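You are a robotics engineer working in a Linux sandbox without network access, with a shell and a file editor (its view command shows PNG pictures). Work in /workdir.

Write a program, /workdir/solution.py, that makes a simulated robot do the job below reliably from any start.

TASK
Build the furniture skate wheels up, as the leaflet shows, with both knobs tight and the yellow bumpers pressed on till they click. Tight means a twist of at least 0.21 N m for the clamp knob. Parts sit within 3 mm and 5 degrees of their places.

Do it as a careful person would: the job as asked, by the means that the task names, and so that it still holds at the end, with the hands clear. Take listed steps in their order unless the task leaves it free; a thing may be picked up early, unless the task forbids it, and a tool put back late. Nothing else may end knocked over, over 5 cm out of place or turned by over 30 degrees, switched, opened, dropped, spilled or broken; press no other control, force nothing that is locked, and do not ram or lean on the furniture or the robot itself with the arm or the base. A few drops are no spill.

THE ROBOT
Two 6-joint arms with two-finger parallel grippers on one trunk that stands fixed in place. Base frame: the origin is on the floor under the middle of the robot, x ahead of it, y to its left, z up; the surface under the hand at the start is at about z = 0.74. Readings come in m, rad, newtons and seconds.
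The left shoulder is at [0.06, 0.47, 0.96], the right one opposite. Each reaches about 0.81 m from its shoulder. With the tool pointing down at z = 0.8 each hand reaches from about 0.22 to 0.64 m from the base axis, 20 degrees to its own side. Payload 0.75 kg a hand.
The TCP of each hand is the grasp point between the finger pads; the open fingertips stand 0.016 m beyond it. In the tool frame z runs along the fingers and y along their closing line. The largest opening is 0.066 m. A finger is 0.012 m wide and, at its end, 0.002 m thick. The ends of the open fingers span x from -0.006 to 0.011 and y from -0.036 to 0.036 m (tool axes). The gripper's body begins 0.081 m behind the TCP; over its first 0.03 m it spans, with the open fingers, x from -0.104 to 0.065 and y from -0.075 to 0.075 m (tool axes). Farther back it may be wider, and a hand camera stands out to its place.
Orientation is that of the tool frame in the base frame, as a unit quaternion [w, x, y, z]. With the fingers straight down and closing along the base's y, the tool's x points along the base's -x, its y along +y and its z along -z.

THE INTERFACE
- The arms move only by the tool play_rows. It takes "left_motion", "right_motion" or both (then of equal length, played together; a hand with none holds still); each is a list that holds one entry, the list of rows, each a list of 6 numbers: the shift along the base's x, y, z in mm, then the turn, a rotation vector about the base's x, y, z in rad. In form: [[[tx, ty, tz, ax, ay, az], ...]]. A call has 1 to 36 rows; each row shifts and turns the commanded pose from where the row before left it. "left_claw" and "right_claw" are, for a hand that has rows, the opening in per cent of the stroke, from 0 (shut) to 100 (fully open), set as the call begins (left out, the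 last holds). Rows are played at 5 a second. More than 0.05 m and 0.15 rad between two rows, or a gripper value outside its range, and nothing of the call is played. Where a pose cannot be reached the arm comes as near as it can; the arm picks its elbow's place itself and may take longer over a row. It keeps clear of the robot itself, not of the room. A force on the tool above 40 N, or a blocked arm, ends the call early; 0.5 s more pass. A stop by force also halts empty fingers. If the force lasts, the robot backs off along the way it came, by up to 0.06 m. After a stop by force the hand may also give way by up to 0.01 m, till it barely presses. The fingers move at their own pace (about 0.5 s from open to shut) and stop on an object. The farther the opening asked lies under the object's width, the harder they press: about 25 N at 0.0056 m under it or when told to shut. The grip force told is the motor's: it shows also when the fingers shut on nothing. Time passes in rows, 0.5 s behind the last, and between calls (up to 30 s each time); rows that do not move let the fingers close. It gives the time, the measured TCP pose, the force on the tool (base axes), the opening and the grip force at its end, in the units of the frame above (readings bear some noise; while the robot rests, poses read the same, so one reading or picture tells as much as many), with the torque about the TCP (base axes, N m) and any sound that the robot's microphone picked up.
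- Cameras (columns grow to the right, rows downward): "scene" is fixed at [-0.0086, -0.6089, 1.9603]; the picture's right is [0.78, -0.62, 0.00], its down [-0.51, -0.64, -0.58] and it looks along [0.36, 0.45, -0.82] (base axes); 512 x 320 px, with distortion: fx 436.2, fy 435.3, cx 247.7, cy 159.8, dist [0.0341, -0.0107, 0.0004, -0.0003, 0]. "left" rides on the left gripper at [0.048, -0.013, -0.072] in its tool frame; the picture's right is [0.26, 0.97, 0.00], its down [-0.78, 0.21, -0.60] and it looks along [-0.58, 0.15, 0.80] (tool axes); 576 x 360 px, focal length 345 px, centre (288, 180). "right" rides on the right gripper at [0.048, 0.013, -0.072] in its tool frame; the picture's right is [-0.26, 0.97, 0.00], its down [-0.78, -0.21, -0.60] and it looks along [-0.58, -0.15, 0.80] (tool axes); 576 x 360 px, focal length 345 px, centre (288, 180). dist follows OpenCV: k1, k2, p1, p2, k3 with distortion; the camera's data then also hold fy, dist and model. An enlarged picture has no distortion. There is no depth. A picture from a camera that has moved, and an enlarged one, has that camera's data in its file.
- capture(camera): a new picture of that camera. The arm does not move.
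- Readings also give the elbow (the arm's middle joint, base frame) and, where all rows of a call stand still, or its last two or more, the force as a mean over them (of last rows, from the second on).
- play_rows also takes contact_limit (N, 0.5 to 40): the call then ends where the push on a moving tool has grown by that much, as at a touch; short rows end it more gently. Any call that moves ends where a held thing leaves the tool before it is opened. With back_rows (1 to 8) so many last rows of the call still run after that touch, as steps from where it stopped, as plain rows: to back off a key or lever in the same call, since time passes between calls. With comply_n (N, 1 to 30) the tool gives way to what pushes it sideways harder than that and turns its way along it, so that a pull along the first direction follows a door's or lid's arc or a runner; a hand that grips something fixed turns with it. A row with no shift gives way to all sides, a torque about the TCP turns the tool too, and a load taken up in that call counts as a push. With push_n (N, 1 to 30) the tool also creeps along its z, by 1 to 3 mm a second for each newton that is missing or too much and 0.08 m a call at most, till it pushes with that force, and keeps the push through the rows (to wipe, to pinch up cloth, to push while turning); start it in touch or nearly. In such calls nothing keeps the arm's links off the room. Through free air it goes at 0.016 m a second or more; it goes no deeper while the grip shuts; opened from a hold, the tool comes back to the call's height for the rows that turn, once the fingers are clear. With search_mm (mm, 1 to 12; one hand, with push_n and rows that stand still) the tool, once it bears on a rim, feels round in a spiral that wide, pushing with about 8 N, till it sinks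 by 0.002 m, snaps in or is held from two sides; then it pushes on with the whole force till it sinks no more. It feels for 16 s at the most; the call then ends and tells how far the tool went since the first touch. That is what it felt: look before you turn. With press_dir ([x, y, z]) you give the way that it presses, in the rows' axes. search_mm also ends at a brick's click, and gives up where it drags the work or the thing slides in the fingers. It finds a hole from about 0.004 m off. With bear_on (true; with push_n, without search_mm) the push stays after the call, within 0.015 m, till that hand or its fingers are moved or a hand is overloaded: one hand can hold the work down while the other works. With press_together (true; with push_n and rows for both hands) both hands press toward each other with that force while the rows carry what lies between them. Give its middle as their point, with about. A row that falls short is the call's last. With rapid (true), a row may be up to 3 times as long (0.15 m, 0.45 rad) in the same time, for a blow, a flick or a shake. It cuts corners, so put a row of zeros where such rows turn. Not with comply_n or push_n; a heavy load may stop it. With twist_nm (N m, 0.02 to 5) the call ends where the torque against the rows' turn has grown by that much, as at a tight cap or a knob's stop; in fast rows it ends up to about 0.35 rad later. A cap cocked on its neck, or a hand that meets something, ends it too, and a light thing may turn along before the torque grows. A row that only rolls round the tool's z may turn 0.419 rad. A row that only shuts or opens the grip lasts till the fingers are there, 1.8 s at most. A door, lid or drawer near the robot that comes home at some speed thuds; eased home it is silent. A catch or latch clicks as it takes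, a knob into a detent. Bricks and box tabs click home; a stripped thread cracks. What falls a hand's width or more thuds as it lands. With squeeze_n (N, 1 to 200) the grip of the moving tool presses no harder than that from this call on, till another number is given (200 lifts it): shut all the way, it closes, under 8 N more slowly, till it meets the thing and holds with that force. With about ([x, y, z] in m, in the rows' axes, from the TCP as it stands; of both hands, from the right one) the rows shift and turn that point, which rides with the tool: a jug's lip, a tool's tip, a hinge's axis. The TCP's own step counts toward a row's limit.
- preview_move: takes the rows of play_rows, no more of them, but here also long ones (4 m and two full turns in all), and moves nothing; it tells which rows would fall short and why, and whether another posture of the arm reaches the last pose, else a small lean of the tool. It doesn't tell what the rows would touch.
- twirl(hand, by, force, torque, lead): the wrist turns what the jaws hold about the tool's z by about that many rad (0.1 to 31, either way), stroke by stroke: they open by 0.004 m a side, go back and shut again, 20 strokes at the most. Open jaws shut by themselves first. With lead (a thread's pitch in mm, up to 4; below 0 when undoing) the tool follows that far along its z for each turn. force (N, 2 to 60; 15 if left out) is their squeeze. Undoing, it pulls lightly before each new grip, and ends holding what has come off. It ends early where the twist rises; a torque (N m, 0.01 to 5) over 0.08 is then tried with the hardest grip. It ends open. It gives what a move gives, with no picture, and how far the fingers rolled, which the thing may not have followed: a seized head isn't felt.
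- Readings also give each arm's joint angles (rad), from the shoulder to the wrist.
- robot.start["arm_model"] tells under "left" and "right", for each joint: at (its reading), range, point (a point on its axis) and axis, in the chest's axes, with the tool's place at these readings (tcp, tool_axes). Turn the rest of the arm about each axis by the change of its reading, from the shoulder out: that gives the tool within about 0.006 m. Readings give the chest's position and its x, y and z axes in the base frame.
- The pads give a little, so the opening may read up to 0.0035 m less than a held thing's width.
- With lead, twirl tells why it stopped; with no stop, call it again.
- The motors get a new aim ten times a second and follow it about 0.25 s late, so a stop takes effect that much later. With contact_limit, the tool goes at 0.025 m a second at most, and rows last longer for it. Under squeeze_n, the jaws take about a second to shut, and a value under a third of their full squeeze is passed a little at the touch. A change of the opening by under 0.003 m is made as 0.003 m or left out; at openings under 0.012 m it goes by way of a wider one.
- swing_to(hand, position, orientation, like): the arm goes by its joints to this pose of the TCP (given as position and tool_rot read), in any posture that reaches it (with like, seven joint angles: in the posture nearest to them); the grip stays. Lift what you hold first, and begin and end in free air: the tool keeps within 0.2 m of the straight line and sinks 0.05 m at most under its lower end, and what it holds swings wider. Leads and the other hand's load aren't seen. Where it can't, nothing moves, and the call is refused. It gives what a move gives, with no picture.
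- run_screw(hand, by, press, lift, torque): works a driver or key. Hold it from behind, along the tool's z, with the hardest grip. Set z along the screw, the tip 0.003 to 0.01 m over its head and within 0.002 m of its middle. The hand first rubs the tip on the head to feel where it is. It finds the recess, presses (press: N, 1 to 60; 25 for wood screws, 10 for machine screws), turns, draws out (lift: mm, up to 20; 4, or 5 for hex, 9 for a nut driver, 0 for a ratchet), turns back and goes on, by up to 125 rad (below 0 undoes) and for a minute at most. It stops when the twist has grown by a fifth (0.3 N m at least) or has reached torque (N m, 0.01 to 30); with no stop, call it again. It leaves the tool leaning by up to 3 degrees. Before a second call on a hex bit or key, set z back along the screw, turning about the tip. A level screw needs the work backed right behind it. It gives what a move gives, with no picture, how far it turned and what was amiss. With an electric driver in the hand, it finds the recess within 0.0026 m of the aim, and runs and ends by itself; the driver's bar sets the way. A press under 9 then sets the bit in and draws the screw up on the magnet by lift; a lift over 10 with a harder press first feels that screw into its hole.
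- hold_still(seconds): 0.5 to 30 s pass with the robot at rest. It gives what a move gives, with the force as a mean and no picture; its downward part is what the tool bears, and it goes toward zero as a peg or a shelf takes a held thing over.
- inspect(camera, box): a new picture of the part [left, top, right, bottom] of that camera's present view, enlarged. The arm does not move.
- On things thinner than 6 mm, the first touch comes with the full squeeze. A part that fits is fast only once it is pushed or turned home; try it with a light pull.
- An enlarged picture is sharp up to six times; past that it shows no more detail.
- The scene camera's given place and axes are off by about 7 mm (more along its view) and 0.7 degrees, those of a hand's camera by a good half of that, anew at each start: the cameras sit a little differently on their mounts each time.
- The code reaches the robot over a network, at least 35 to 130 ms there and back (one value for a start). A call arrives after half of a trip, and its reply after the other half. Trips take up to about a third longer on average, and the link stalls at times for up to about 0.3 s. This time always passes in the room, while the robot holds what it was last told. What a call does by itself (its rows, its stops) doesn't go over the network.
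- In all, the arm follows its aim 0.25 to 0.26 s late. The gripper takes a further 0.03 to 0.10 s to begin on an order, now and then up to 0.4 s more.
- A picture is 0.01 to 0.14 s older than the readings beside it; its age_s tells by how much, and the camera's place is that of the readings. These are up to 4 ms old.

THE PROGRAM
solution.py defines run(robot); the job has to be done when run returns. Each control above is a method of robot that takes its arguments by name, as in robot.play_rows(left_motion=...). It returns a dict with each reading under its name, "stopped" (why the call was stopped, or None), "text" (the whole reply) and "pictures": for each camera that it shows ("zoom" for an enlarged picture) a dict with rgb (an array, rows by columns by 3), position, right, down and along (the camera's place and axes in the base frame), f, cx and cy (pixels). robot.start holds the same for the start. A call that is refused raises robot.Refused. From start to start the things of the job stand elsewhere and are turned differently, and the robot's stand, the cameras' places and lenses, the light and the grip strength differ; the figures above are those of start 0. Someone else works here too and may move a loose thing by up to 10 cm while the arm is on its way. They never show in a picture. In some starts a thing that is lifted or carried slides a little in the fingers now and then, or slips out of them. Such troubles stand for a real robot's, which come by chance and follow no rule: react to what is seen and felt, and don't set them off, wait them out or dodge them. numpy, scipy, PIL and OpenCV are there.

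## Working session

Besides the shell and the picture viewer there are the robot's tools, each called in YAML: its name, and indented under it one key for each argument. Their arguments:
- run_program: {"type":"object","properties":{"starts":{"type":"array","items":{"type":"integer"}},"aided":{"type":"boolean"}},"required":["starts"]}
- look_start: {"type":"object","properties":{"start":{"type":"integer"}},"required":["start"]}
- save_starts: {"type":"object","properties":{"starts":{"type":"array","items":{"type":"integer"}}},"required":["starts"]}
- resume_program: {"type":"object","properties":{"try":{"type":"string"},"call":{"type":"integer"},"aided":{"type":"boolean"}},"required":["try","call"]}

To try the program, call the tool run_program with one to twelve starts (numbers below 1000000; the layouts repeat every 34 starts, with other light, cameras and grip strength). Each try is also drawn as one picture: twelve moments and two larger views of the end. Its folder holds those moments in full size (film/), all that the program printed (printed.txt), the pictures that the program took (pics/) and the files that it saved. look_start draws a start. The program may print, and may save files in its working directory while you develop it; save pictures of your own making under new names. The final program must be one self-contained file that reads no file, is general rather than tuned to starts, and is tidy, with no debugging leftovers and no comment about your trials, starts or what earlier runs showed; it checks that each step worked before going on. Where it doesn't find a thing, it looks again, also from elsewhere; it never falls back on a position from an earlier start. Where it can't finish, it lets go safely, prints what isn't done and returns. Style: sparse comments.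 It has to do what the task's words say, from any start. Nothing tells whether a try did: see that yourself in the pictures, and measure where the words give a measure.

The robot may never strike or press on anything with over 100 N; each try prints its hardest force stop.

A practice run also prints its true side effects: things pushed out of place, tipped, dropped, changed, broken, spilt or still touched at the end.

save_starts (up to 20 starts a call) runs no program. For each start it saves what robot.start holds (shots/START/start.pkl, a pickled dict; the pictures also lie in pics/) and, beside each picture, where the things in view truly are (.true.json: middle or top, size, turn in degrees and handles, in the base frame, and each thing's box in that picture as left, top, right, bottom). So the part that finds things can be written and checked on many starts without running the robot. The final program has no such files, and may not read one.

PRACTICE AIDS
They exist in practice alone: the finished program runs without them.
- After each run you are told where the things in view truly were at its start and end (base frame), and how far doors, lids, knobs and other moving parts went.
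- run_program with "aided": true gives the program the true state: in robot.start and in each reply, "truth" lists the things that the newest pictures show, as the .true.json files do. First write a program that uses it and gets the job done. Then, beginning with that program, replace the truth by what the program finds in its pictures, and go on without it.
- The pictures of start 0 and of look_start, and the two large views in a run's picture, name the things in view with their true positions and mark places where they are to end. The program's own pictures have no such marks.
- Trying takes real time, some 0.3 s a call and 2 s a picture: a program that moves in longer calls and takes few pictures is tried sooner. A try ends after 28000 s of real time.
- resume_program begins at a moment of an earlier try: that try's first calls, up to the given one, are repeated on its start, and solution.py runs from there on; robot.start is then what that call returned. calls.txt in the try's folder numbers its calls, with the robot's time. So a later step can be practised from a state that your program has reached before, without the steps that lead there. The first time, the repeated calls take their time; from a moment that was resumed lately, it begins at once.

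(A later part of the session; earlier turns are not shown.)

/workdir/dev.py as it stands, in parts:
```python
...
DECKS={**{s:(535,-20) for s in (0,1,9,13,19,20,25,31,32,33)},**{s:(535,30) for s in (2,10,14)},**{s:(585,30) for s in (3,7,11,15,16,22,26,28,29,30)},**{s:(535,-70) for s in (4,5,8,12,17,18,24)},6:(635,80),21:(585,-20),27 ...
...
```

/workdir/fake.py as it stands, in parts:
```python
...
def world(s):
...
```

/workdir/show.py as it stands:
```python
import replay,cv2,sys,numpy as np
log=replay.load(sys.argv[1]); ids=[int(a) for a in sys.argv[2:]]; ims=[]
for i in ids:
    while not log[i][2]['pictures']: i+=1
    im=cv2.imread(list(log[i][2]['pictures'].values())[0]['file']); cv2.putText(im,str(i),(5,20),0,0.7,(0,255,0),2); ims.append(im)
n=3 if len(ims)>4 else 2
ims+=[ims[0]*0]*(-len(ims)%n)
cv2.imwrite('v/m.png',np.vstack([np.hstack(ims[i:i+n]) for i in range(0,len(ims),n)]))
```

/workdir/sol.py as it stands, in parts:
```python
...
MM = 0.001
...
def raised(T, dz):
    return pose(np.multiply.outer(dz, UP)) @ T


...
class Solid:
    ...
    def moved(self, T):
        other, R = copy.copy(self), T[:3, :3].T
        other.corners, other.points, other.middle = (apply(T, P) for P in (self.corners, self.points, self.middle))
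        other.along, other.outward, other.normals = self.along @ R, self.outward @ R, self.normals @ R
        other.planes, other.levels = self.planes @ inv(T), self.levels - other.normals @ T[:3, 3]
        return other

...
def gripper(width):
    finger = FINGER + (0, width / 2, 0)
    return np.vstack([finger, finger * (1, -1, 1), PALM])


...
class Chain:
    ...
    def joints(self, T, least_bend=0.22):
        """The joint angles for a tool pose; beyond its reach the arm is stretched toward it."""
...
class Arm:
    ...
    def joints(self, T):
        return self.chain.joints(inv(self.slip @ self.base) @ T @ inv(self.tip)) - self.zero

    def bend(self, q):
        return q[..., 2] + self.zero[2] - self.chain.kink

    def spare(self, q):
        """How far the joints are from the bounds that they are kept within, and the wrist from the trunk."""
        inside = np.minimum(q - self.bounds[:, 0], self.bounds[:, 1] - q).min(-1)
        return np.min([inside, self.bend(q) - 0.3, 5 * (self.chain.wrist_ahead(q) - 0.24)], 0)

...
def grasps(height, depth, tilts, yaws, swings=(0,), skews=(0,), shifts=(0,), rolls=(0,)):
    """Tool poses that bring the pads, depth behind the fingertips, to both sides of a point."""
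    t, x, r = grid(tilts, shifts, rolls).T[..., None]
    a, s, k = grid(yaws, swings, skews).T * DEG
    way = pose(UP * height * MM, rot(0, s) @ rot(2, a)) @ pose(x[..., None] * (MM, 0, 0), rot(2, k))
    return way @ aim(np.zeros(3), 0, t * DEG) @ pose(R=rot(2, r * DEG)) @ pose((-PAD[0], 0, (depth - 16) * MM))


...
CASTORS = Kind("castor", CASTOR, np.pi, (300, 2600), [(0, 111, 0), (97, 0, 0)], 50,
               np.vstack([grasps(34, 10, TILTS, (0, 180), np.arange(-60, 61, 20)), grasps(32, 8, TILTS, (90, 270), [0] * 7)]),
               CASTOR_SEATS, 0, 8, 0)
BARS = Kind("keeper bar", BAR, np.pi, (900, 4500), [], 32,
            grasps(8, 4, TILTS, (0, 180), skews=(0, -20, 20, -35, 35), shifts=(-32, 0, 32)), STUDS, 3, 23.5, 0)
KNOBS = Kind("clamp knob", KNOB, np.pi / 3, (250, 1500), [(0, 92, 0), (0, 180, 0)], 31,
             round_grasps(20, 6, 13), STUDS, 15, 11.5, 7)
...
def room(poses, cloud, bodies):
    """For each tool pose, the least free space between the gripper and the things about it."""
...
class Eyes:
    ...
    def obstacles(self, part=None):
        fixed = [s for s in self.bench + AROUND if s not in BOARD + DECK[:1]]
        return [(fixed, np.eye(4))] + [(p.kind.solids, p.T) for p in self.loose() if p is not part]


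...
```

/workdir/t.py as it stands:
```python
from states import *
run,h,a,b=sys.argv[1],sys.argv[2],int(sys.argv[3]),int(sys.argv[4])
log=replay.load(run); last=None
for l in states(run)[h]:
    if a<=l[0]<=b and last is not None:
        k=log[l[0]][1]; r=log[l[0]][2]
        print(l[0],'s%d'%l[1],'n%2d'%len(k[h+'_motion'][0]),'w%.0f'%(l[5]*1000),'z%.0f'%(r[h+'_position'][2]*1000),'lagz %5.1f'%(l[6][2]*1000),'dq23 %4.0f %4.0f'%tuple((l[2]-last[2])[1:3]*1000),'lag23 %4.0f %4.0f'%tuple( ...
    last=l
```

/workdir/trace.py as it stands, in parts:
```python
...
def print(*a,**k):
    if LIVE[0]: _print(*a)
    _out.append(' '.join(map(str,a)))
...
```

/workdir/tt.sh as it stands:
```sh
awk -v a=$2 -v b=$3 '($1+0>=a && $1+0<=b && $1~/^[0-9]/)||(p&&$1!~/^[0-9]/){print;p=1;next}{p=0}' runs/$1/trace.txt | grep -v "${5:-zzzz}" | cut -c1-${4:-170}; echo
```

```bash
cd /workdir; python3 t3.py $(ls runs | grep ^022) 2>&1 | grep -v Warn | awk '{print}' | cut -c1-120 | head -60; grep -n " ! " runs/022_*/trace.txt | grep -v "snap\|twist\|torque" | cut -c1-190 | sed 's/runs.022_//;s/.trace.txt//' | head -40
```

```text
start68 l fast first n 3 rise max   5.4 dz med   4.7 min   0.5 F med  -6.4 min  -7.0 max  -2.1 dlag med   3.4 max  10.7 
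start68 l fast later n17 rise max   2.4 dz med   1.9 min   0.2 F med   0.4 min  -0.9 max   2.5 dlag med  -2.2 max   0.4 
start68 l gentle     n 2 rise max   1.7 dz med   1.1 min   0.6 F med  -3.1 min  -3.9 max  -2.3 dlag med   8.5 max  10.4 
start68 r fast first n19 rise max   2.6 dz med   1.6 min   0.3 F med   1.5 min  -1.9 max   5.3 dlag med  -5.1 max  -3.5 
start68 r gentle     n 1 rise max   1.6 dz med   1.6 min   1.6 F med  -1.6 min  -1.6 max  -1.6 dlag med  11.1 max  11.1 
start69 l fast first n19 rise max   0.8 dz med  -0.1 min  -1.0 F med  -5.6 min  -7.7 max   0.6 dlag med   7.4 max  10.1 
start69 l gentle     n 1 rise max   1.2 dz med   1.2 min   1.2 F med  -9.0 min  -9.0 max  -9.0 dlag med  12.1 max  12.1 
start69 r fast first n18 rise max   0.1 dz med  -0.4 min  -0.8 F med   1.2 min  -0.8 max   6.5 dlag med  -3.6 max  -0.9 
start78 l fast first n20 rise max   1.3 dz med   0.2 min  -1.1 F med   1.2 min   0.0 max   4.0 dlag med  -3.1 max  -0.8 
start78 l gentle     n 1 rise max  -0.2 dz med  -0.7 min  -0.7 F med   0.1 min   0.1 max   0.1 dlag med   9.5 max   9.5 
start78 r fast first n37 rise max   2.8 dz med   2.2 min   1.6 F med   1.7 min  -0.9 max   4.9 dlag med  -4.4 max   0.9 
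start78 r gentle     n 1 rise max   2.2 dz med   2.2 min   2.2 F med  -2.9 min  -2.9 max  -2.9 dlag med  11.3 max  11.3 
start83 l fast first n36 rise max   0.7 dz med   0.3 min   0.0 F med   2.5 min  -3.0 max   6.4 dlag med  -8.6 max  -6.1 
start83 l gentle     n 2 rise max   0.2 dz med  -0.4 min  -0.9 F med   0.1 min  -0.2 max   0.5 dlag med   7.9 max   9.9 
start83 r fast first n59 rise max  -0.1 dz med  -0.9 min  -1.4 F med   0.2 min  -0.7 max   2.2 dlag med  -2.1 max   2.4 
start83 r gentle     n 2 rise max  -0.4 dz med  -1.2 min  -1.2 F med  -2.4 min  -2.5 max  -2.4 dlag med  11.1 max  12.6 
start86 l fast first n36 rise max  -2.3 dz med  -2.8 min  -3.6 F med   3.7 min   1.1 max   6.9 dlag med  -7.3 max  -2.9 
start86 l gentle     n 1 rise max  -0.4 dz med  -2.7 min  -2.7 F med   1.5 min   1.5 max   1.5 dlag med   6.5 max   6.5 
start86 r fast first n10 rise max  -0.8 dz med  -1.0 min  -1.3 F med  -0.2 min  -0.9 max   1.7 dlag med  -7.7 max   7.0 
start86 r gentle     n 1 rise max  -0.2 dz med  -0.8 min  -0.8 F med   6.6 min   6.6 max   6.6 dlag med  -3.3 max  -3.3 
start88 l fast first n 5 rise max  18.7 dz med   9.4 min   3.4 F med  -2.4 min  -6.9 max   0.3 dlag med   4.7 max  13.2 
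start88 l fast later n16 rise max   7.1 dz med   6.3 min   0.2 F med  -0.2 min  -2.4 max   1.5 dlag med  -0.4 max   1.5 
start88 l gentle     n 1 rise max   1.8 dz med   1.8 min   1.8 F med  -1.7 min  -1.7 max  -1.7 dlag med  10.8 max  10.8 
start88 r fast first n19 rise max   2.8 dz med  -0.3 min  -0.8 F med  -3.0 min  -5.2 max   4.5 dlag med   5.7 max  10.2 
start88 r gentle     n 1 rise max   0.6 dz med   0.6 min   0.6 F med  -6.9 min  -6.9 max  -6.9 dlag med  21.4 max  21.4 
start93 l fast first n18 rise max  -1.9 dz med  -2.8 min  -3.1 F med   0.1 min  -0.7 max   2.2 dlag med   0.5 max   2.7 
start93 l gentle     n 1 rise max   0.1 dz med  -0.3 min  -0.3 F med  -8.2 min  -8.2 max  -8.2 dlag med  12.1 max  12.1 
start93 r fast first n18 rise max   2.4 dz med   1.9 min   1.6 F med   1.3 min  -0.5 max   2.8 dlag med  -1.7 max  -0.0 
start93 r gentle     n 1 rise max   0.7 dz med   0.7 min   0.7 F med  -3.2 min  -3.2 max  -3.2 dlag med  15.2 max  15.2 
start96 l fast first n39 rise max   3.3 dz med   2.8 min   0.4 F med   1.4 min  -2.1 max   3.8 dlag med  -4.1 max  -1.2 
start96 l gentle     n 1 rise max   1.8 dz med   1.8 min   1.8 F med  -3.7 min  -3.7 max  -3.7 dlag med  12.6 max  12.6 
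start96 r fast first n44 rise max   3.6 dz med   2.5 min   1.7 F med   5.1 min   0.9 max  10.3 dlag med  -8.8 max  -6.4 
start96 r gentle     n 2 rise max   3.0 dz med   2.4 min   1.9 F med   0.5 min  -0.0 max   1.1 dlag med   4.8 max   4.9 
start97 l fast first n19 rise max   4.0 dz med   1.6 min   0.6 F med  -0.9 min  -4.1 max   1.6 dlag med   0.8 max   4.9 
start97 l gentle     n 1 rise max   0.9 dz med   0.9 min   0.9 F med  -8.0 min  -8.0 max  -8.0 dlag med  21.0 max  21.0 
start97 r fast first n57 rise max  -2.1 dz med  -2.6 min  -3.2 F med   2.2 min  -0.4 max   6.3 dlag med  -7.3 max  -4.7 
start97 r gentle     n 2 rise max  -0.6 dz med  -2.5 min  -2.9 F med   0.9 min   0.5 max   1.3 dlag med   4.4 max   5.5 
start99 l fast first n18 rise max  -5.5 dz med  -6.2 min -12.9 F med   2.3 min   1.1 max   8.1 dlag med  -0.2 max   5.7 
start99 l gentle     n 1 rise max   8.2 dz med  -6.4 min  -6.4 F med   0.1 min   0.1 max   0.1 dlag med   6.1 max   6.1 
start99 r fast first n 2 rise max  -0.2 dz med  -0.2 min  -0.3 F med  -1.1 min  -2.0 max  -0.3 dlag med  -0.6 max  -0.6 
start99 r fast later n16 rise max   2.3 dz med   0.9 min  -0.5 F med  -5.2 min  -7.6 max   4.5 dlag med   6.7 max   9.3 
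start99 r gentle     n 3 rise max   5.1 dz med   1.0 min   0.7 F med  -8.7 min  -9.3 max  -5.3 dlag med  10.3 max  11.8 
start68:37: 27 ! stopped in row 1 (right hand): the held thing left the tool; the comma []
start68:54: 44 ! stopped in row 4 (right hand): the held thing left the tool; the comma []
start68:165:177 ! stopped in row 6 (left hand): the held thing left the tool; the comman ['heard: thud']
start68:333:432 ! stopped in row 3 (left hand): the force on the tool passed its limit a []
start83:476:804 !  ['left hand out of reach, approached as far as the arm can: row 1 (row 1: the arm is stretched; short by 0.0 m and 0.052 rad)']
start88:651:805 ! stopped in row 9 (left hand): the force on the tool passed its limit a []
start88:653:808 !  ['left hand out of reach, approached as far as the arm can: row 2 (row 2: the arm is stretched; short by 0.011 m and 0.0 rad)']
start96:81: 58 ! stopped in row 4 (right hand): the held thing left the tool; the comma []
start96:83: 60 !  ['right hand out of reach, approached as far as the arm can: row 22 (row 22: the arm is stretched; short by 0.003 m and 0.07 rad)']
start96:226:226 !  ['right hand out of reach, approached as far as the arm can: row 19 (row 19: the arm is stretched; short by 0.003 m and 0.07 rad)']
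start96:392:506 !  ['right hand out of reach, approached as far as the arm can: row 26 (row 26: the arm is stretched; short by 0.007 m and 0.052 rad)']
start96:649:914 ! stopped in row 5 (left hand): the force on the tool passed its limit a []
start99:180:201 ! stopped in row 3 (right hand): the force on the tool passed its limit  []
start99:219:253 ! stopped in row 5 (right hand): the force on the tool passed its limit  []
```

```bash
cd /workdir; grep -n "sweep\|^clamp" runs/022_start88/trace.txt | cut -c1-120; a=$(grep "sweep left" runs/022_start88/trace.txt | head -1 | awk '{print $1}'); sh tt.sh 022_start88 $((a-22)) $((a+50)) 165
```

```text
188:191 310.1   sweep right 120 4.999999999999992
269:364 657.9   sweep left 120 19.999999999999993
275:clamp knob: it is not where it was put
643:777 1432.8   sweep left 120 19.999999999999993
657:clamp knob: it does not come tight
660:clamp knob: the left arm did not get where it was sent
663:828 1517.8   sweep left 120 19.999999999999993
343 627.8   eased miss [-0.7 -0.4 -0.4 -0.0 0.2 0.4] F [-5.5, -0.6, 2.0] M [0.09, -0.25, 0.0] w 49.3 tq -0.04
344 629.3   width 0.0301
347 633.8 look left share 0.78 n 347 x [-0.5 0.2 0.1 0.1 -0.2 -0.2] sd [0.2 0.1 0.1 0.1 0.1 0.0]
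347 633.8   held clamp knob sc 0.95 n 58 shown 0.97 at [5.4 85.1 64.0] yaw -30 lean 0.8 x [0.7 -1.2 2.0 -1.4 0.7 -0.3]
349 636.4 look left share 0.78 n 311 x [-0.0 0.3 -0.8 -0.1 0.1 -0.2] sd [0.2 0.1 0.2 0.1 0.1 0.0]
349 636.4   held clamp knob sc 0.96 n 58 shown 0.97 at [-4.3 86.4 39.0] yaw -30 lean 0.3 x [-0.0 -0.0 -0.0 -0.3 0.3 0.0]
349 636.4   part off [4.3 -1.4 -0.5 0.3 -0.2 0.0]
352 640.4 look left share 0.75 n 286 x [-0.2 0.3 -0.7 -0.0 0.0 -0.2] sd [0.2 0.1 0.2 0.1 0.1 0.1]
352 640.4   held clamp knob sc 0.98 n 60 shown 0.97 at [-1.0 85.1 36.8] yaw -30 lean 0.0 x [0.0 -0.0 0.0 -0.1 -0.1 -0.1]
352 640.4   part off [1.0 -0.1 1.7 0.0 -0.0 -0.0]
353 641.6   step [0.6 0.3 -10.7] asked 10.8
354 642.6   step [0.5 0.6 -6.9] asked 6.8
355 643.6   step [-0.6 1.0 -2.0] asked 2.8
356 644.7   step [-0.7 1.2 -1.8] asked -1.2
357 645.7   step [-0.8 1.2 -1.8] asked -2.6
360 649.6 look left share 0.81 n 426 x [0.0 -0.2 -0.5 0.0 -0.1 -0.1] sd [0.2 0.2 0.1 0.1 0.1 0.0]
360 649.6   refit clamp knob sc 0.97 n 56 shown 1.00 at [0.5 84.1 23.7] yaw -30 lean 0.9 x [-0.2 0.4 -0.1 -0.3 0.1 -0.2]
362 654.1 look left share 0.83 n 254 x [0.4 0.1 0.2 -0.2 -0.3 -0.3] sd [0.3 0.2 0.2 0.1 0.1 0.1]
362 654.1   refit clamp knob sc 0.73 n 73 shown 1.00 at [-0.0 84.3 23.0] yaw 31 lean 0.4 x [-0.2 -0.6 -0.8 -0.1 -0.4 -9.5]
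364 657.9   sweep left 120 19.999999999999993
366 660.0   eased miss [-1.1 0.5 -0.3 0.2 0.2 0.1] F [12.6, -11.8, -0.9] M [0.13, 0.22, 0.07] w 46.2 tq 0.04
368 667.7   stroke miss [-2.6 1.2 -12.4 0.0 0.7 0.1] F [-18.8, 11.4, 0.3] M [-0.13, -0.14, 0.06] w 30.1 tq 0.03
374 677.0   eased miss [0.3 -0.4 0.1 -0.3 -0.0 -0.9] F [-12.4, 11.0, 2.6] M [0.06, -0.01, 0.0] w 46.2 tq -0.01
378 682.5 look left share 0.80 n 263 x [0.1 -0.1 0.1 0.0 -0.4 -0.1] sd [0.4 0.3 0.3 0.1 0.1 0.1]
378 682.5   refit clamp knob sc 0.48 n 9 shown 0.34 at [0.0 85.7 -0.0] yaw 34 lean 0.1 x [0.0 0.8 -0.0 -0.0 -0.1 3.3]
clamp knob: it is not where it was put
381 691.3 look left share 0.88 n 910 x [-0.3 0.5 0.1 0.2 -0.1 0.0] sd [0.3 0.3 0.1 0.1 0.1 0.0]
381 691.3   found clamp knob sc 0.56 n 12 shown 1.00 at [-65.1 71.3 16.4] yaw 24 lean 90.9 x [-4.5 -3.0 -0.0 0.4 -1.0 3.5]
381 691.3   found clamp knob sc 0.60 n 21 shown 1.00 at [59.9 -66.8 -0.0] yaw 36 lean 0.1 x [-1.7 2.6 -0.0 0.1 0.1 5.6]
383 693.7 look left share 0.84 n 760 x [0.6 -0.0 0.3 0.1 -0.0 -0.1] sd [0.4 0.3 0.2 0.1 0.1 0.0]
385 696.3 look left share 0.88 n 741 x [-1.4 0.6 0.7 0.0 -0.4 -0.0] sd [0.3 0.3 0.2 0.1 0.1 0.0]
385 696.3   found clamp knob sc 0.63 n 19 shown 0.76 at [78.3 -66.6 0.0] yaw 28 lean 0.5 x [-1.4 1.7 0.0 -0.0 -0.5 -2.4]
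385 696.3   found clamp knob sc 0.66 n 19 shown 1.00 at [38.4 83.8 -0.1] yaw 3 lean 0.0 x [1.8 -1.5 -0.1 -0.0 0.0 3.4]
387 699.2 look left share 0.88 n 348 x [-1.3 0.5 0.0 -0.3 -0.5 -0.2] sd [0.6 0.8 0.6 0.3 0.2 0.1]
387 699.2   found clamp knob sc 0.45 n 21 shown 1.00 at [62.4 109.5 0.0] yaw -1 lean 0.1 x [2.7 -2.8 0.0 -0.1 -0.1 -0.8]
389 702.8 look left share 0.92 n 296 x [0.9 0.1 1.1 0.2 0.1 -0.0] sd [1.0 0.9 0.7 0.2 0.3 0.1]
391 707.6 look left share 0.98 n 199 x [-0.4 0.4 0.4 -0.2 0.0 -0.1] sd [0.9 1.1 0.3 0.2 0.2 0.1]
393 709.7 look left share 0.82 n 313 x [0.9 -0.6 0.3 0.2 0.1 0.1] sd [0.7 0.8 0.4 0.2 0.2 0.1]
393 709.7   found bumper sc 0.99 n 34 shown 1.00 at [-190.0 331.3 -35.2] yaw 6 lean 0.3 x [0.1 0.1 -0.2 -0.2 0.2 5.5]
395 712.2 look left share 0.83 n 258 x [0.9 1.1 0.2 -0.0 0.3 -0.1] sd [0.9 0.8 0.5 0.2 0.3 0.1]
395 712.2   found clamp knob sc 0.55 n 18 shown 1.00 at [-71.7 95.7 0.0] yaw 32 lean 0.3 x [-1.1 -2.2 0.0 0.2 0.1 2.4]
395 712.2   found bumper sc 0.91 n 32 shown 1.00 at [-189.9 330.8 -35.1] yaw 3 lean 0.1 x [-0.0 0.0 -0.1 0.1 -0.1 3.3]
397 715.9 look left share 0.99 n 195 x [-0.6 -0.2 -0.0 -0.0 -0.0 0.0] sd [1.1 0.6 0.4 0.1 0.2 0.1]
397 715.9   found bumper sc 1.00 n 35 shown 1.00 at [-51.9 419.0 -21.1] yaw -0 lean 0.2 x [-0.2 -0.1 -0.1 -0.2 0.2 -0.4]
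399 718.7 look left share 0.99 n 110 x [-0.0 -0.2 -0.0 -0.1 0.0 0.0] sd [1.1 1.1 1.4 0.3 0.3 0.1]
401 722.2 look left share 0.99 n 170 x [-0.5 0.6 0.4 -0.1 -0.2 -0.1] sd [1.1 1.2 1.0 0.2 0.3 0.1]
401 722.2   found bumper sc 0.91 n 29 shown 1.00 at [-189.3 331.2 -35.1] yaw -4 lean 0.3 x [0.0 0.3 -0.1 0.2 -0.2 -4.4]
403 725.5 look left share 0.96 n 106 x [-0.2 -0.2 -0.2 0.0 0.1 0.0] sd [1.1 0.9 1.1 0.2 0.3 0.1]
403 725.5   found bumper sc 1.00 n 33 shown 1.00 at [-189.9 331.1 -35.3] yaw 1 lean 0.2 x [0.0 0.3 -0.3 -0.2 -0.1 1.1]
403 725.5   found bumper sc 0.97 n 35 shown 1.00 at [-51.8 419.1 -21.1] yaw 3 lean 0.1 x [-0.4 0.1 -0.1 0.0 -0.1 2.7]
405 727.7 look left share 0.95 n 100 x [-0.2 -0.1 -0.1 -0.0 0.1 -0.1] sd [1.3 1.2 1.4 0.3 0.3 0.1]
405 727.7   found castor sc 0.56 n 30 shown 0.96 at [29.7 548.4 -4.1] yaw -152 lean 99.5 x [4.9 5.0 0.4 -1.8 -1.8 -11.2]
405 727.7   found castor sc 0.54 n 32 shown 0.98 at [21.6 585.9 -4.3] yaw 42 lean 113.6 x [-0.4 1.7 0.5 2.1 5.0 -4.9]
405 727.7   found bumper sc 0.97 n 34 shown 1.00 at [-52.0 418.9 -21.1] yaw -0 lean 0.1 x [0.2 0.4 -0.1 -0.0 -0.0 -0.0]
408 736.4 look right share 0.84 n 778 x [-1.0 0.6 0.1 -0.1 -0.1 -0.2] sd [0.3 0.2 0.2 0.1 0.1 0.0]
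408 736.4   found clamp knob sc 0.61 n 13 shown 0.81 at [-34.4 79.8 16.6] yaw -177 lean 92.5 x [-0.4 -5.6 -0.3 -0.1 -0.5 3.4]
410 739.4 look right share 0.83 n 588 x [-0.6 -0.1 0.4 -0.2 -0.3 -0.0] sd [0.4 0.3 0.2 0.1 0.1 0.0]
410 739.4   found clamp knob sc 0.48 n 14 shown 0.60 at [-59.1 55.7 17.2] yaw 28 lean 93.1 x [0.6 3.9 0.1 -0.6 1.0 -12.3]
412 743.4 look right share 0.94 n 320 x [-1.0 0.8 0.5 0.0 -0.1 -0.0] sd [1.0 0.8 0.7 0.2 0.3 0.1]
412 743.4   found clamp knob sc 0.46 n 17 shown 1.00 at [-68.7 -81.6 16.8] yaw -151 lean 92.0 x [-4.2 -1.3 0.0 0.3 0.2 -10.8]
412 743.4   found bumper sc 0.67 n 18 shown 0.71 at [-73.9 -223.0 -4.0] yaw 153 lean 87.9 x [-4.9 -0.2 -0.1 0.8 1.9 -6.9]
414 747.5 look right share 0.80 n 358 x [-0.5 -1.1 0.9 -0.1 -0.1 -0.0] sd [0.7 0.8 0.5 0.2 0.2 0.0]
```

```bash
cd /workdir; python3 t.py 022_start88 left 361 377;  python3 t.py 022_start88 left 774 806; python3 t.py 022_start88 left 826 846; python3 show.py 022_start88 362 378 381 383; sh tt.sh 022_start88 700 830 150 "look\|found"
```

```text
361 s0 n16 w46 z844 lagz  10.7 dq23  272 -405 lag23  -12   -9 tau23  1.5  3.0 Fz -0.1
363 s0 n 2 w46 z878 lagz  10.7 dq23  -12  -87 lag23  -20    7 tau23 -0.9 -0.0 Fz -1.8
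364 s0 n 8 w46 z822 lagz  17.4 dq23   11  162 lag23  -24   -7 tau23  1.8  4.4 Fz -1.7
365 s0 n 2 w46 z829 lagz  11.1 dq23   -2  -15 lag23  -21    9 tau23 -2.4 -3.0 Fz -1.6
366 s0 n 2 w46 z825 lagz  10.8 dq23    1   13 lag23  -19    4 tau23  1.5  3.4 Fz -0.9
367 s0 n 1 w30 z823 lagz  12.4 dq23   -1    7 lag23  -18   -3 tau23 -0.3 -0.9 Fz 0.4
368 s0 n17 w30 z842 lagz   3.4 dq23    1  -45 lag23  -18   27 tau23 -2.2 -4.4 Fz 0.3
369 s0 n 1 w46 z841 lagz   4.0 dq23    4   -6 lag23  -22   32 tau23  1.9  2.2 Fz 1.8
370 s0 n18 w46 z844 lagz   3.1 dq23  -18    8 lag23   -7    6 tau23 -2.2 -4.4 Fz 0.2
371 s0 n 2 w46 z840 lagz   0.8 dq23    6   -1 lag23   -9   18 tau23 -0.2 -1.7 Fz 1.5
372 s0 n 2 w46 z835 lagz   0.5 dq23    1   16 lag23   -6   11 tau23  1.5  1.0 Fz 1.9
373 s0 n 2 w46 z828 lagz   1.5 dq23   11    1 lag23  -12   20 tau23 -0.2 -1.6 Fz 2.0
374 s0 n 2 w46 z824 lagz   1.6 dq23    5    3 lag23  -13   23 tau23 -0.7 -2.9 Fz 2.6
375 s0 n 1 w0 z818 lagz   7.8 dq23    2   15 lag23  -15    7 tau23 -2.4 -3.8 Fz -0.5
376 s0 n 1 w46 z818 lagz   7.7 dq23    3   -7 lag23  -19   14 tau23 -1.2 -2.5 Fz 0.5
377 s0 n 5 w46 z880 lagz  13.4 dq23  -11 -183 lag23  -42   42 tau23  1.6  3.1 Fz 0.6
775 s0 n16 w46 z856 lagz  -1.4 dq23  221 -729 lag23    6   -6 tau23  2.3  1.5 Fz 3.4
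777 s0 n 8 w46 z812 lagz  15.8 dq23   70   10 lag23  -24   -3 tau23  2.3  4.4 Fz -1.0
778 s0 n 5 w46 z885 lagz   8.2 dq23  -26 -190 lag23  -20   14 tau23  1.1  1.5 Fz 1.0
779 s0 n 8 w46 z822 lagz  22.4 dq23   22  162 lag23  -39    7 tau23  1.7  5.2 Fz -3.4
780 s0 n 1 w30 z829 lagz  15.0 dq23  -16    7 lag23  -23   -0 tau23 -1.2 -2.1 Fz -0.2
781 s0 n17 w30 z836 lagz  15.3 dq23    4  -10 lag23  -37   30 tau23 -4.3 -6.5 Fz -1.4
782 s0 n 1 w46 z837 lagz  13.9 dq23   -1   -1 lag23  -36   30 tau23 -2.2 -2.3 Fz -1.7
783 s0 n18 w46 z848 lagz   3.6 dq23  -27   -1 lag23  -13   17 tau23 -2.7 -4.6 Fz -0.5
784 s0 n 2 w46 z834 lagz  11.7 dq23    2   39 lag23  -13  -11 tau23 -2.3 -3.2 Fz -1.4
785 s0 n 2 w46 z836 lagz   4.2 dq23    1   -6 lag23  -10    7 tau23 -1.0 -2.8 Fz 1.7
786 s0 n 2 w46 z830 lagz   3.4 dq23    2   15 lag23   -7    3 tau23  2.0  1.9 Fz 2.2
787 s0 n 2 w46 z825 lagz   2.5 dq23    8   -1 lag23  -10   13 tau23  1.4  0.6 Fz 2.6
788 s0 n 1 w30 z825 lagz   3.2 dq23  -10   23 lag23    0  -10 tau23  2.1  1.1 Fz 3.4
789 s0 n17 w30 z834 lagz  16.4 dq23   19  -51 lag23  -31   14 tau23 -7.0 -7.9 Fz -5.9
790 s0 n 1 w46 z842 lagz   8.8 dq23    2  -26 lag23  -33   40 tau23 -2.7 -3.7 Fz -1.7
791 s0 n18 w46 z846 lagz   4.9 dq23  -30   24 lag23   -7    1 tau23  2.1  1.9 Fz 2.6
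792 s0 n 2 w46 z843 lagz   2.6 dq23    5    0 lag23   -9   12 tau23  2.3  2.1 Fz 2.6
793 s0 n 2 w46 z833 lagz   6.3 dq23    3   24 lag23   -9   -2 tau23  2.1  2.5 Fz 1.9
794 s0 n 2 w46 z830 lagz   3.7 dq23    3    4 lag23   -7    5 tau23 -1.5 -4.1 Fz 2.3
795 s0 n 2 w46 z824 lagz   3.3 dq23   15  -11 lag23  -17   26 tau23 -1.8 -4.3 Fz 2.0
796 s0 n 1 w30 z819 lagz   8.6 dq23   -1   20 lag23  -16    6 tau23  2.8  2.9 Fz 2.7
797 s0 n17 w30 z828 lagz  17.7 dq23    7  -28 lag23  -34   16 tau23 -7.7 -8.2 Fz -6.9
798 s0 n 1 w46 z835 lagz  11.0 dq23    0  -20 lag23  -34   36 tau23 -3.0 -3.4 Fz -2.4
799 s0 n18 w46 z846 lagz   4.9 dq23  -33   11 lag23   -7    1 tau23 -1.6 -3.1 Fz 0.3
800 s0 n 2 w46 z842 lagz   3.0 dq23    5    2 lag23  -10   10 tau23  2.1  1.9 Fz 2.5
801 s0 n 2 w46 z834 lagz   4.7 dq23    1   21 lag23   -7   -0 tau23  2.5  2.6 Fz 2.7
802 s0 n 2 w46 z830 lagz   3.0 dq23   14  -13 lag23  -16   24 tau23 -2.1 -4.5 Fz 1.3
803 s0 n 2 w46 z827 lagz  -0.0 dq23    3    5 lag23  -13   29 tau23  1.6  0.0 Fz 4.0
804 s0 n 1 w30 z824 lagz   3.2 dq23   -0   12 lag23  -13   17 tau23  6.6  5.9 Fz 7.4
806 s1 n 1 w46 z827 lagz   0.0 dq23 -201  392 lag23   -1    1 tau23 -0.2 -0.4 Fz -0.2
826 s2 n 3 w46 z858 lagz -56.4 dq23   44 -162 lag23   39  107 tau23 -2.1 -3.9 Fz -0.1
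828 s2 n 8 w46 z820 lagz -54.4 dq23  -20  164 lag23   77   29 tau23  2.0  2.6 Fz 1.4
829 s2 n 2 w46 z821 lagz -55.0 dq23   -1    2 lag23   78   27 tau23  0.6  0.1 Fz 1.5
830 s2 n 2 w46 z819 lagz -53.4 dq23    1    5 lag23   78   22 tau23  1.9  2.9 Fz 0.6
831 s2 n 1 w31 z818 lagz -51.7 dq23   -0    7 lag23   78   15 tau23  2.2  3.6 Fz 0.4
832 s2 n17 w31 z824 lagz -56.1 dq23   86 -175 lag23  -21  226 tau23 -2.6 -4.0 Fz -0.2
833 s2 n 1 w46 z824 lagz -56.1 dq23    1   -2 lag23  -22  228 tau23 -1.9 -3.6 Fz 0.9
834 s2 n18 w46 z831 lagz -56.7 dq23  -97  155 lag23   89    9 tau23 -1.2 -3.7 Fz 2.0
835 s2 n 2 w46 z826 lagz -58.0 dq23   11   -6 lag23   88   16 tau23  0.2 -1.8 Fz 3.2
836 s2 n 2 w46 z824 lagz -60.0 dq23    4   -2 lag23   91   17 tau23  2.9  2.0 Fz 4.3
837 s2 n 2 w46 z819 lagz -56.7 dq23    6    4 lag23   88   13 tau23 -1.8 -4.2 Fz 1.5
838 s2 n 1 w31 z819 lagz -56.4 dq23    4   -7 lag23   84   20 tau23 -2.1 -4.2 Fz 0.7
839 s2 n17 w31 z825 lagz -56.2 dq23   66 -136 lag23  -18  220 tau23 -3.0 -3.9 Fz -1.2
840 s2 n 1 w46 z822 lagz -52.8 dq23    6   -1 lag23  -24  220 tau23 -1.0 -1.0 Fz -0.9
841 s2 n18 w46 z830 lagz -56.5 dq23  -82  120 lag23   75   37 tau23 -1.9 -4.2 Fz 1.0
842 s2 n 2 w46 z826 lagz -58.9 dq23    2    7 lag23   82   30 tau23  0.3 -1.6 Fz 2.9
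843 s2 n 2 w46 z820 lagz -56.8 dq23    6   10 lag23   85   19 tau23 -2.4 -4.7 Fz 0.9
844 s2 n 1 w30 z817 lagz -54.3 dq23    6   -2 lag23   79   22 tau23  5.7  5.7 Fz 5.4
845 s2 n17 w31 z824 lagz -56.1 dq23   72 -150 lag23  -25  235 tau23 -2.7 -4.1 Fz -0.3
846 s2 n 1 w46 z824 lagz -56.1 dq23    1   -2 lag23  -27  237 tau23 -2.1 -3.6 Fz 0.6
731 1352.4 STUDY clamp knob 2 rank 0.78 n 105 at [17.7 95.8 30.2] yaw -23 lean 92.7 afloat 13.1 []
731 1352.4 PLAN clamp knob [0.0 85.0 15.0] left cost 3.1 from [17.7 95.8 30.2] STAGE [-43.1 250.7 -4.2] lean 17 q [-39  61  39   4  64 165] -> lean 18
734 1369.7   refit clamp knob sc 0.81 n 74 shown 1.00 at [17.5 96.1 30.8] yaw -25 lean 94.2 x [-0.4 -0.1 0.1 0.5 1.5 -1.4]
738 1374.5   eased miss [0.5 0.6 5.9 0.8 0.3 0.1] F [8.8, -6.5, -0.1] M [0.22, 0.16, 0.03] w 49.1 tq 0.01
739 1376.1   width 0.0295
742 1383.6   held clamp knob sc 0.69 n 74 shown 1.00 at [-43.8 252.7 45.0] yaw 153 lean 88.1 x [-1.1 1.3 2.1 4.5 2.7 2.4]
744 1387.3   step [2.3 -1.1 -3.0] asked 5.4
745 1388.3   step [-1.0 0.9 -0.8] asked 1.4
746 1389.3   step [-1.1 1.1 -0.4] asked -2.6
749 1392.4   refit clamp knob sc 0.78 n 77 shown 1.00 at [-41.6 248.3 -5.2] yaw 151 lean 89.5 x [0.3 -1.6 -0.1 1.6 1.9 0.8]
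749 1392.4 PLAN clamp knob [0.0 85.0 15.0] left cost 3.1 from [-41.6 248.3 -5.2]  lean 33 q [-36  30 115  66  18 -64] -> lean 60 q [-24  54  72 -79  5
751 1395.9   refit clamp knob sc 0.77 n 74 shown 1.00 at [-42.3 248.5 -5.0] yaw 136 lean 91.8 x [-0.6 0.3 -0.5 11.5 -9.0 -0.3]
755 1400.9   eased miss [-0.9 0.8 -0.5 -2.0 1.6 -1.2] F [-4.6, 3.9, 5.5] M [-0.24, 0.1, -0.19] w 49.5 tq -0.10
756 1401.9   width 0.0301
759 1408.8   held clamp knob sc 0.63 n 67 shown 1.00 at [4.2 86.2 61.3] yaw -84 lean 2.7 x [0.1 -0.1 5.8 -1.1 -1.6 -13.0]
762 1412.3   held clamp knob sc 0.80 n 75 shown 1.00 at [-4.7 84.8 36.0] yaw -85 lean 1.4 x [-0.2 -0.1 -0.2 -0.2 0.4 -0.6]
762 1412.3   part off [4.7 0.2 2.5 -0.3 -1.3 -0.0]
765 1416.4   held clamp knob sc 0.73 n 67 shown 1.00 at [-0.1 83.8 39.0] yaw -85 lean 0.2 x [0.1 0.0 0.1 0.1 0.3 -0.1]
765 1416.4   part off [0.1 1.2 -0.5 -0.0 -0.2 -0.0]
766 1417.8   step [-1.7 0.8 -14.6] asked 13.0
767 1418.9   step [-1.4 -0.6 -9.6] asked 9.0
768 1419.9   step [-0.9 -0.1 -10.2] asked 8.4
769 1420.9   step [1.0 -0.0 -5.4] asked 4.4
770 1421.9   step [0.6 -0.4 -3.3] asked 0.4
771 1423.0   step [0.1 -0.3 -0.8] asked -2.6
774 1425.8   refit clamp knob sc 0.75 n 71 shown 1.00 at [-0.1 85.1 22.8] yaw -86 lean 0.8 x [-0.2 -0.4 0.0 0.5 -0.7 0.1]
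776 1430.3   refit clamp knob sc 0.77 n 60 shown 0.97 at [-0.7 84.8 22.7] yaw 33 lean 1.0 x [-1.0 -0.1 -0.2 -0.5 -0.8 13.3]
777 1432.8   sweep left 120 19.999999999999993
779 1436.7   eased miss [0.0 -0.6 1.8 -0.5 -0.6 0.1] F [20.9, -20.7, -3.4] M [0.09, 0.24, 0.08] w 46.2 tq 0.05
781 1444.2   stroke miss [1.5 -0.1 -5.6 -0.8 -0.1 0.6] F [-24.9, 16.3, -1.4] M [-0.1, -0.26, 0.16] w 29.9 tq 0.10
787 1453.5   eased miss [-0.4 -0.1 -1.9 0.4 0.4 -0.7] F [-0.9, -0.8, 2.6] M [0.19, 0.14, 0.03] w 46.0 tq -0.00
789 1461.0   stroke miss [1.7 -0.6 -4.5 -0.6 -0.1 0.4] F [-24.1, 16.1, -5.9] M [-0.13, -0.23, 0.11] w 29.9 tq 0.06
795 1470.4   eased miss [0.1 0.5 -1.1 0.3 0.1 -0.7] F [-15.5, 16.0, 2.0] M [0.01, -0.06, -0.03] w 46.0 tq -0.03
797 1476.2   stroke miss [1.9 -1.2 -3.3 -0.9 -0.1 0.4] F [-23.7, 15.6, -6.9] M [-0.08, -0.29, 0.15] w 29.9 tq 0.09
803 1485.5   eased miss [-0.9 0.9 -4.5 0.5 0.4 -0.7] F [-3.4, 3.2, 4.0] M [0.18, 0.16, 0.09] w 46.0 tq 0.05
805 ! stopped in row 9 (left hand): the force on the tool passed its limit a []
805 1489.7   stroke miss [-0.2 0.8 -1.9 0.6 -0.3 -70.3] F [-4.7, 3.0, -2.4] M [-0.15, 0.03, 0.02] w 29.9 tq 0.04
808 !  ['left hand out of reach, approached as far as the arm can: row 2 (row 2: the arm is stretched; short by 0.011 m and 0.0 rad)']
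816 1502.3   eased miss [0.7 0.3 -22.3 0.1 0.5 -0.4] F [18.0, -18.6, -1.7] M [0.13, 0.24, 0.07] w 45.8 tq 0.04
820 1506.0   refit clamp knob sc 0.90 n 35 shown 0.61 at [-1.3 84.4 22.6] yaw 45 lean 0.3 x [-1.4 -0.7 -0.0 0.2 -0.3 11.6]
clamp knob: it does not come tight
823 1509.3   refit clamp knob sc 0.81 n 75 shown 1.00 at [-0.8 84.6 21.3] yaw -15 lean 0.7 x [-1.0 -0.5 -1.3 0.4 -0.6 -14.7]
clamp knob: the left arm did not get where it was sent
827 1515.1   refit clamp knob sc 0.86 n 62 shown 0.94 at [-1.0 84.3 21.7] yaw 45 lean 0.6 x [-1.1 -0.6 0.4 -0.3 -0.5 4.7]
828 1517.8   sweep left 120 19.999999999999993
830 1519.8   eased miss [-0.2 -0.2 3.6 0.1 0.3 0.4] F [8.5, -9.2, 0.6] M [0.22, 0.16, 0.09] w 45.8 tq 0.05
```

View /workdir/v/m.png

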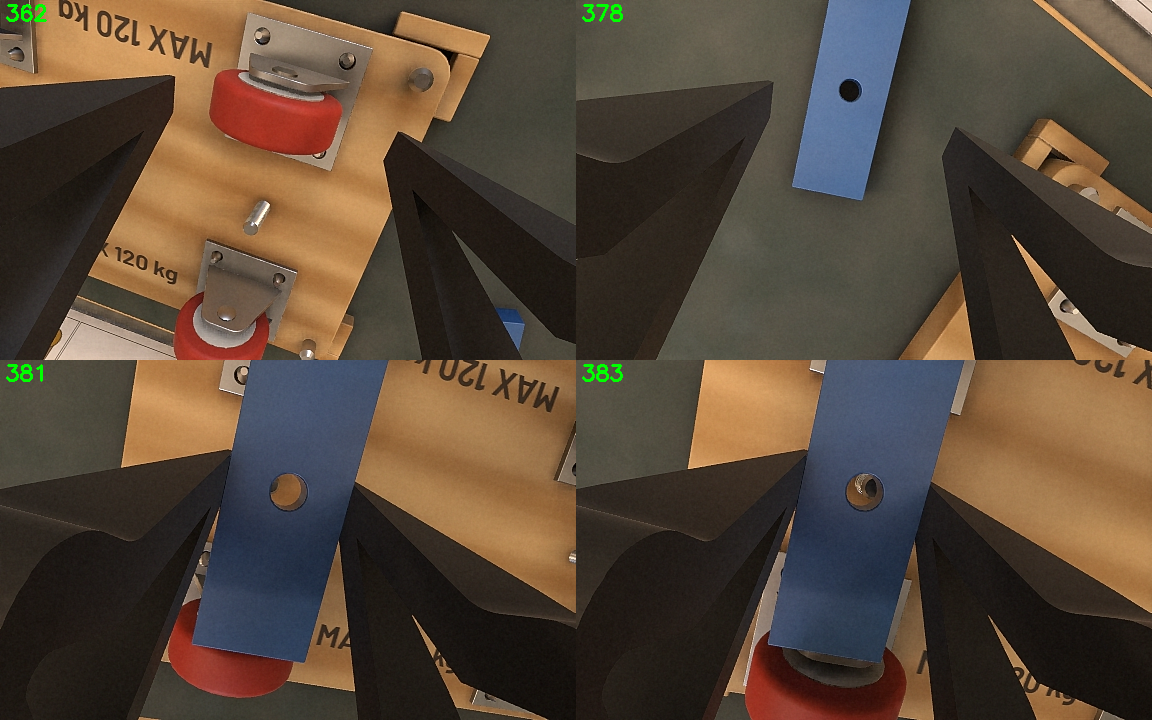

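```bash
cd /workdir; cat fake.py | head -40; cat replay.py | head -30; ls runs/022_start88/pics | wc -l; ls runs/022_start88/pics | tail -3
```

```text
"""A kinematic stand-in with a crude renderer-free world: checks planning only."""
from dev import *
def world(s):
    d=pickle.load(open(f'shots/{s}/start.pkl','rb'))
    class R: start=d
    job=Job(R)
    for a in job.arms: a.base=inv(deck_pose(s)); a.mount=inv(a.read)@View(d['pictures'][a.side]).T
    for n,c,yaw,tilt in truth_parts(s):
        k=[k for k in KINDS if k.name==n][0]; R_=rot(2,(yaw+90)*DEG)
        if tilt>60: R_=rot(1,-np.pi/2) if k is BUMPERS else rot(0,np.pi/2*-np.sign(c[1]))
        elif tilt>6:
            j=0 if abs(abs(c[0])-.153)<abs(abs(c[1])-.439) else 1
            R_=exp(np.cross(UP,np.eye(3)[j]*np.sign(c[j]))*tilt*DEG)@R_
        T=pose(c,R_)@pose(-UP*CENTRE[n]*MM); job.parts.append(Part(k,k.resting(R_,apply(T,k.middle))[0]))
    return job
if __name__=='__main__':
    import sys,time
    for s in map(int,sys.argv[1:]):
        job=world(s); out=[]; t=time.time()
        for kind in KINDS:
            for seat in sorted(kind.seats,key=lambda T:(-T[1,3],-T[0,3])):
                o=kind.name[0] if kind is not KNOBS else 'K'
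                for _ in range(3):
                    try: _,arm,part,goal,first,last=job.plan(job.candidates(kind,seat),seat)
                    except ValueError: o+='XXX'; break
                    sg=lambda T:np.arccos(-T[2,2])/DEG*np.sign(T[2,0])
                    o+='%s%s%.0f/%.0f'%('' if arm.sign*seat[1,3]>0 else '!','' if goal is seat else '*',sg(part.T@first),sg(goal@last)); part.T=goal
                    part.moves+=1
                    if goal is seat: part.seat=seat; job.bench=job.bench+[x.moved(goal) for x in kind.solids]; break
                    o+='>'
                if kind is KNOBS: o+='s%d'%max(10*len(job.sweep(a,part,seat))-10 for a in job.arms)
                out.append(o)
        print(s,' '.join(out),'%.0fs'%(time.time()-t))
def grabbed(name):
    d=pickle.load(open('v/%s.pkl'%name,'rb')); job=world(0); job.parts=[]; kinds={k.name:k for k in KINDS}
    for a,(a.base,a.zero,a.tip,a.mount,a.q) in zip(job.arms,d['arms']): pass
    for n,T,seated in d['parts']:
        p=Part(kinds[n],T); job.parts.append(p)
        if seated: p.seat=min(p.kind.seats,key=lambda S:norm(S[:3,3]-T[:3,3])); job.bench=job.bench+[x.moved(T) for x in p.kind.solids]
    k=kinds[d['kind']]
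"""Feeds a run's logged replies back to the program (the run's own copy, or the present one)."""
import pickle,glob,os,sys,cv2,numpy as np,types,io,contextlib
class End(BaseException): pass
def load(run):
    run=glob.glob('/workdir/runs/%s*'%run)[0]
    log=pickle.load(open(run+'/log.pkl','rb')); files={}
    for f in sorted(glob.glob(run+'/pics/*.png')): files.setdefault(os.path.basename(f)[:-4].split('_',1)[1],[]).append(f)
    for n,k,r in log:
        for cam,p in r['pictures'].items(): p['file']=files[cam].pop(0)
    return log
def filled(r): return dict(r,pictures={c:dict(p,rgb=cv2.imread(p['file'])[:,:,::-1].copy()) for c,p in r['pictures'].items()})
class Replay:
    replay=True
    class Refused(Exception): pass
    def __init__(s,log,upto=None): s.log=log; s.i=0; s.upto=upto or len(log); s.start=filled(log[0][2])
    def __getattr__(s,name):
        def call(**k):
            s.i+=1
            if s.i>=min(len(s.log),s.upto+1): raise End
            if s.log[s.i][0]!=name: print('DIVERGED at',s.i,file=sys.stderr); raise End
            return filled(s.log[s.i][2])
        return call
def play(run,hook=None,upto=None,src=None,quiet=True):
    src=src or glob.glob('/workdir/runs/%s*/solution.py'%run)[0]
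    m=types.ModuleType('m'); exec(compile(open(src).read(),src,'exec'),m.__dict__)
    if hook: m.HOOK.append(lambda what,*a:hook(m,len(m._R[0].log)-1,what,*a))
    try:
        with contextlib.redirect_stdout(io.StringIO() if quiet else sys.stdout): m.run(Replay(load(run),upto))
    except End: pass
    return m
524
929_left.png
966_left.json
966_left.png
```

```bash
cd /workdir; sed -i "s|for f in sorted(glob.glob(run+'/pics/\*.png')):|for f in sorted(glob.glob(run+'/pics/*.png'),key=lambda f:int(os.path.basename(f).split('_')[0])):|" replay.py; cat > t7.py <<'E'
from fake import *
for s in (0,2,3,4,21,23):
    job=world(s); job.parts=[]
    for kind in (CASTORS,BARS):
        for seat in kind.seats: job.bench=job.bench+[x.moved(seat) for x in kind.solids]
    bodies=job.obstacles()
    for seat in KNOBS.seats:
      for arm in job.arms:
        out=[]
        for minb in (0.35,0.5,0.65,0.8):
            best=(0,0,0)
            for tilt in sorted(range(-50,51,5),key=abs):
                poses=grasps(18,6,[tilt],np.arange(720,0,-10))[0]; q=arm.joints(seat@poses)
                fine=(arm.spare(q)>0.05)&(arm.spare(arm.joints(raised(seat@poses,20*MM)))>0.01)&(arm.bend(q)>minb)
                fine&=abs(np.diff(q,axis=0,prepend=q[:1])).max(1)<0.6
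                if fine.any(): fine[fine]=room(seat@poses[fine],gripper(46*MM),bodies)>0
                runs=ndimage.label(fine)[0]
                for k in range(1,runs.max()+1):
                    run=q[runs==k]; n=min(len(run) if len(run)<7 else (len(run)-1)//6*6+1,19)
                    if n>best[0]: best=(n,tilt,arm.bend(run[(len(run)-n)//2:][:n]).min())
            out.append('%3d@%3d b%.2f'%(max(best[0]*10-10,0),best[1],best[2]))
        if not out[0].startswith('  0'): print(DECKS[s],'%+d'%(seat[1,3]*1000),arm.side[0],' | '.join(out))
E
python3 t7.py
```

```text
(535, -20) -85 r 120@ -5 b0.38 | 120@-10 b0.50 | 120@-20 b0.67 |  60@-20 b0.91
(535, -20) +85 l 120@-20 b0.38 |  60@-15 b0.56 |  60@-20 b0.72 |  60@-25 b0.84
(535, 30) -85 r 120@-25 b0.38 |  60@-20 b0.65 |  60@-25 b0.78 |  50@-25 b0.80
(535, 30) +85 l 120@ -5 b0.46 | 120@-10 b0.57 | 120@-15 b0.65 |  60@-15 b0.83
(585, 30) -85 r  50@-25 b0.36 |  30@-30 b0.57 |  20@-30 b0.66 |  10@-40 b0.82
(585, 30) +85 l  60@-15 b0.40 |  60@-20 b0.59 |  60@-25 b0.73 |  40@-25 b0.81
(535, -70) -85 r 180@  0 b0.64 | 180@  0 b0.64 | 180@ -5 b0.65 | 120@-15 b0.84
(535, -70) +85 l  60@-25 b0.47 |  50@-25 b0.55 |  20@-30 b0.73 |  10@-35 b0.85
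(535, -70) +85 r  20@-30 b0.48 |  10@-30 b0.57 |   0@-35 b0.65 |   0@-50 b0.82
(585, -20) -85 r  60@-20 b0.52 |  60@-20 b0.52 |  60@-25 b0.67 |  30@-25 b0.80
(585, -20) +85 l  60@-25 b0.41 |  40@-25 b0.52 |  20@-30 b0.72 |  10@-35 b0.85
(535, -120) -85 r 180@  0 b0.87 | 180@  0 b0.87 | 180@  0 b0.87 | 180@  0 b0.87
(535, -120) +85 l  10@-35 b0.45 |  10@-40 b0.50 |   0@-40 b0.65 |   0@  0 b0.00
(535, -120) +85 r  60@-20 b0.48 |  60@-25 b0.65 |  50@-25 b0.69 |  20@-30 b0.85
```

```bash
cd /workdir; grep "STUDY" runs/022_start88/trace.txt | cut -c1-100 | head -40; python3 show.py 022_start88 362 378 381 383 385 395
```

```text
 98 165.5 STUDY castor 3 rank 0.95 n 393 at [69.0 348.1 -20.4] yaw 85 lean 0.1 afloat 0.6 []
449 807.9 STUDY clamp knob 1 []
463 837.4 STUDY clamp knob 3 rank -0.30 n 15 at [-63.2 -85.1 16.5] yaw 94 lean 168.4 afloat -12.1 []
523 951.3 STUDY clamp knob 3 rank -0.26 n 13 at [-65.2 -80.5 19.5] yaw 91 lean 177.2 afloat -7.2 []
537 984.6 STUDY clamp knob 3 rank 0.50 n 85 at [38.2 71.8 14.2] yaw 107 lean 50.2 afloat 6.1 []
580 1064.4 STUDY clamp knob 0 []
584 1072.2 STUDY clamp knob 0 []
600 1104.6 STUDY clamp knob 3 rank 0.52 n 89 at [28.9 82.9 12.6] yaw 29 lean 24.2 afloat 8.4 []
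653 1202.4 STUDY clamp knob 1 []
692 1279.0 STUDY clamp knob 3 []
731 1352.4 STUDY clamp knob 2 rank 0.78 n 105 at [17.7 95.8 30.2] yaw -23 lean 92.7 afloat 13.1 []
```

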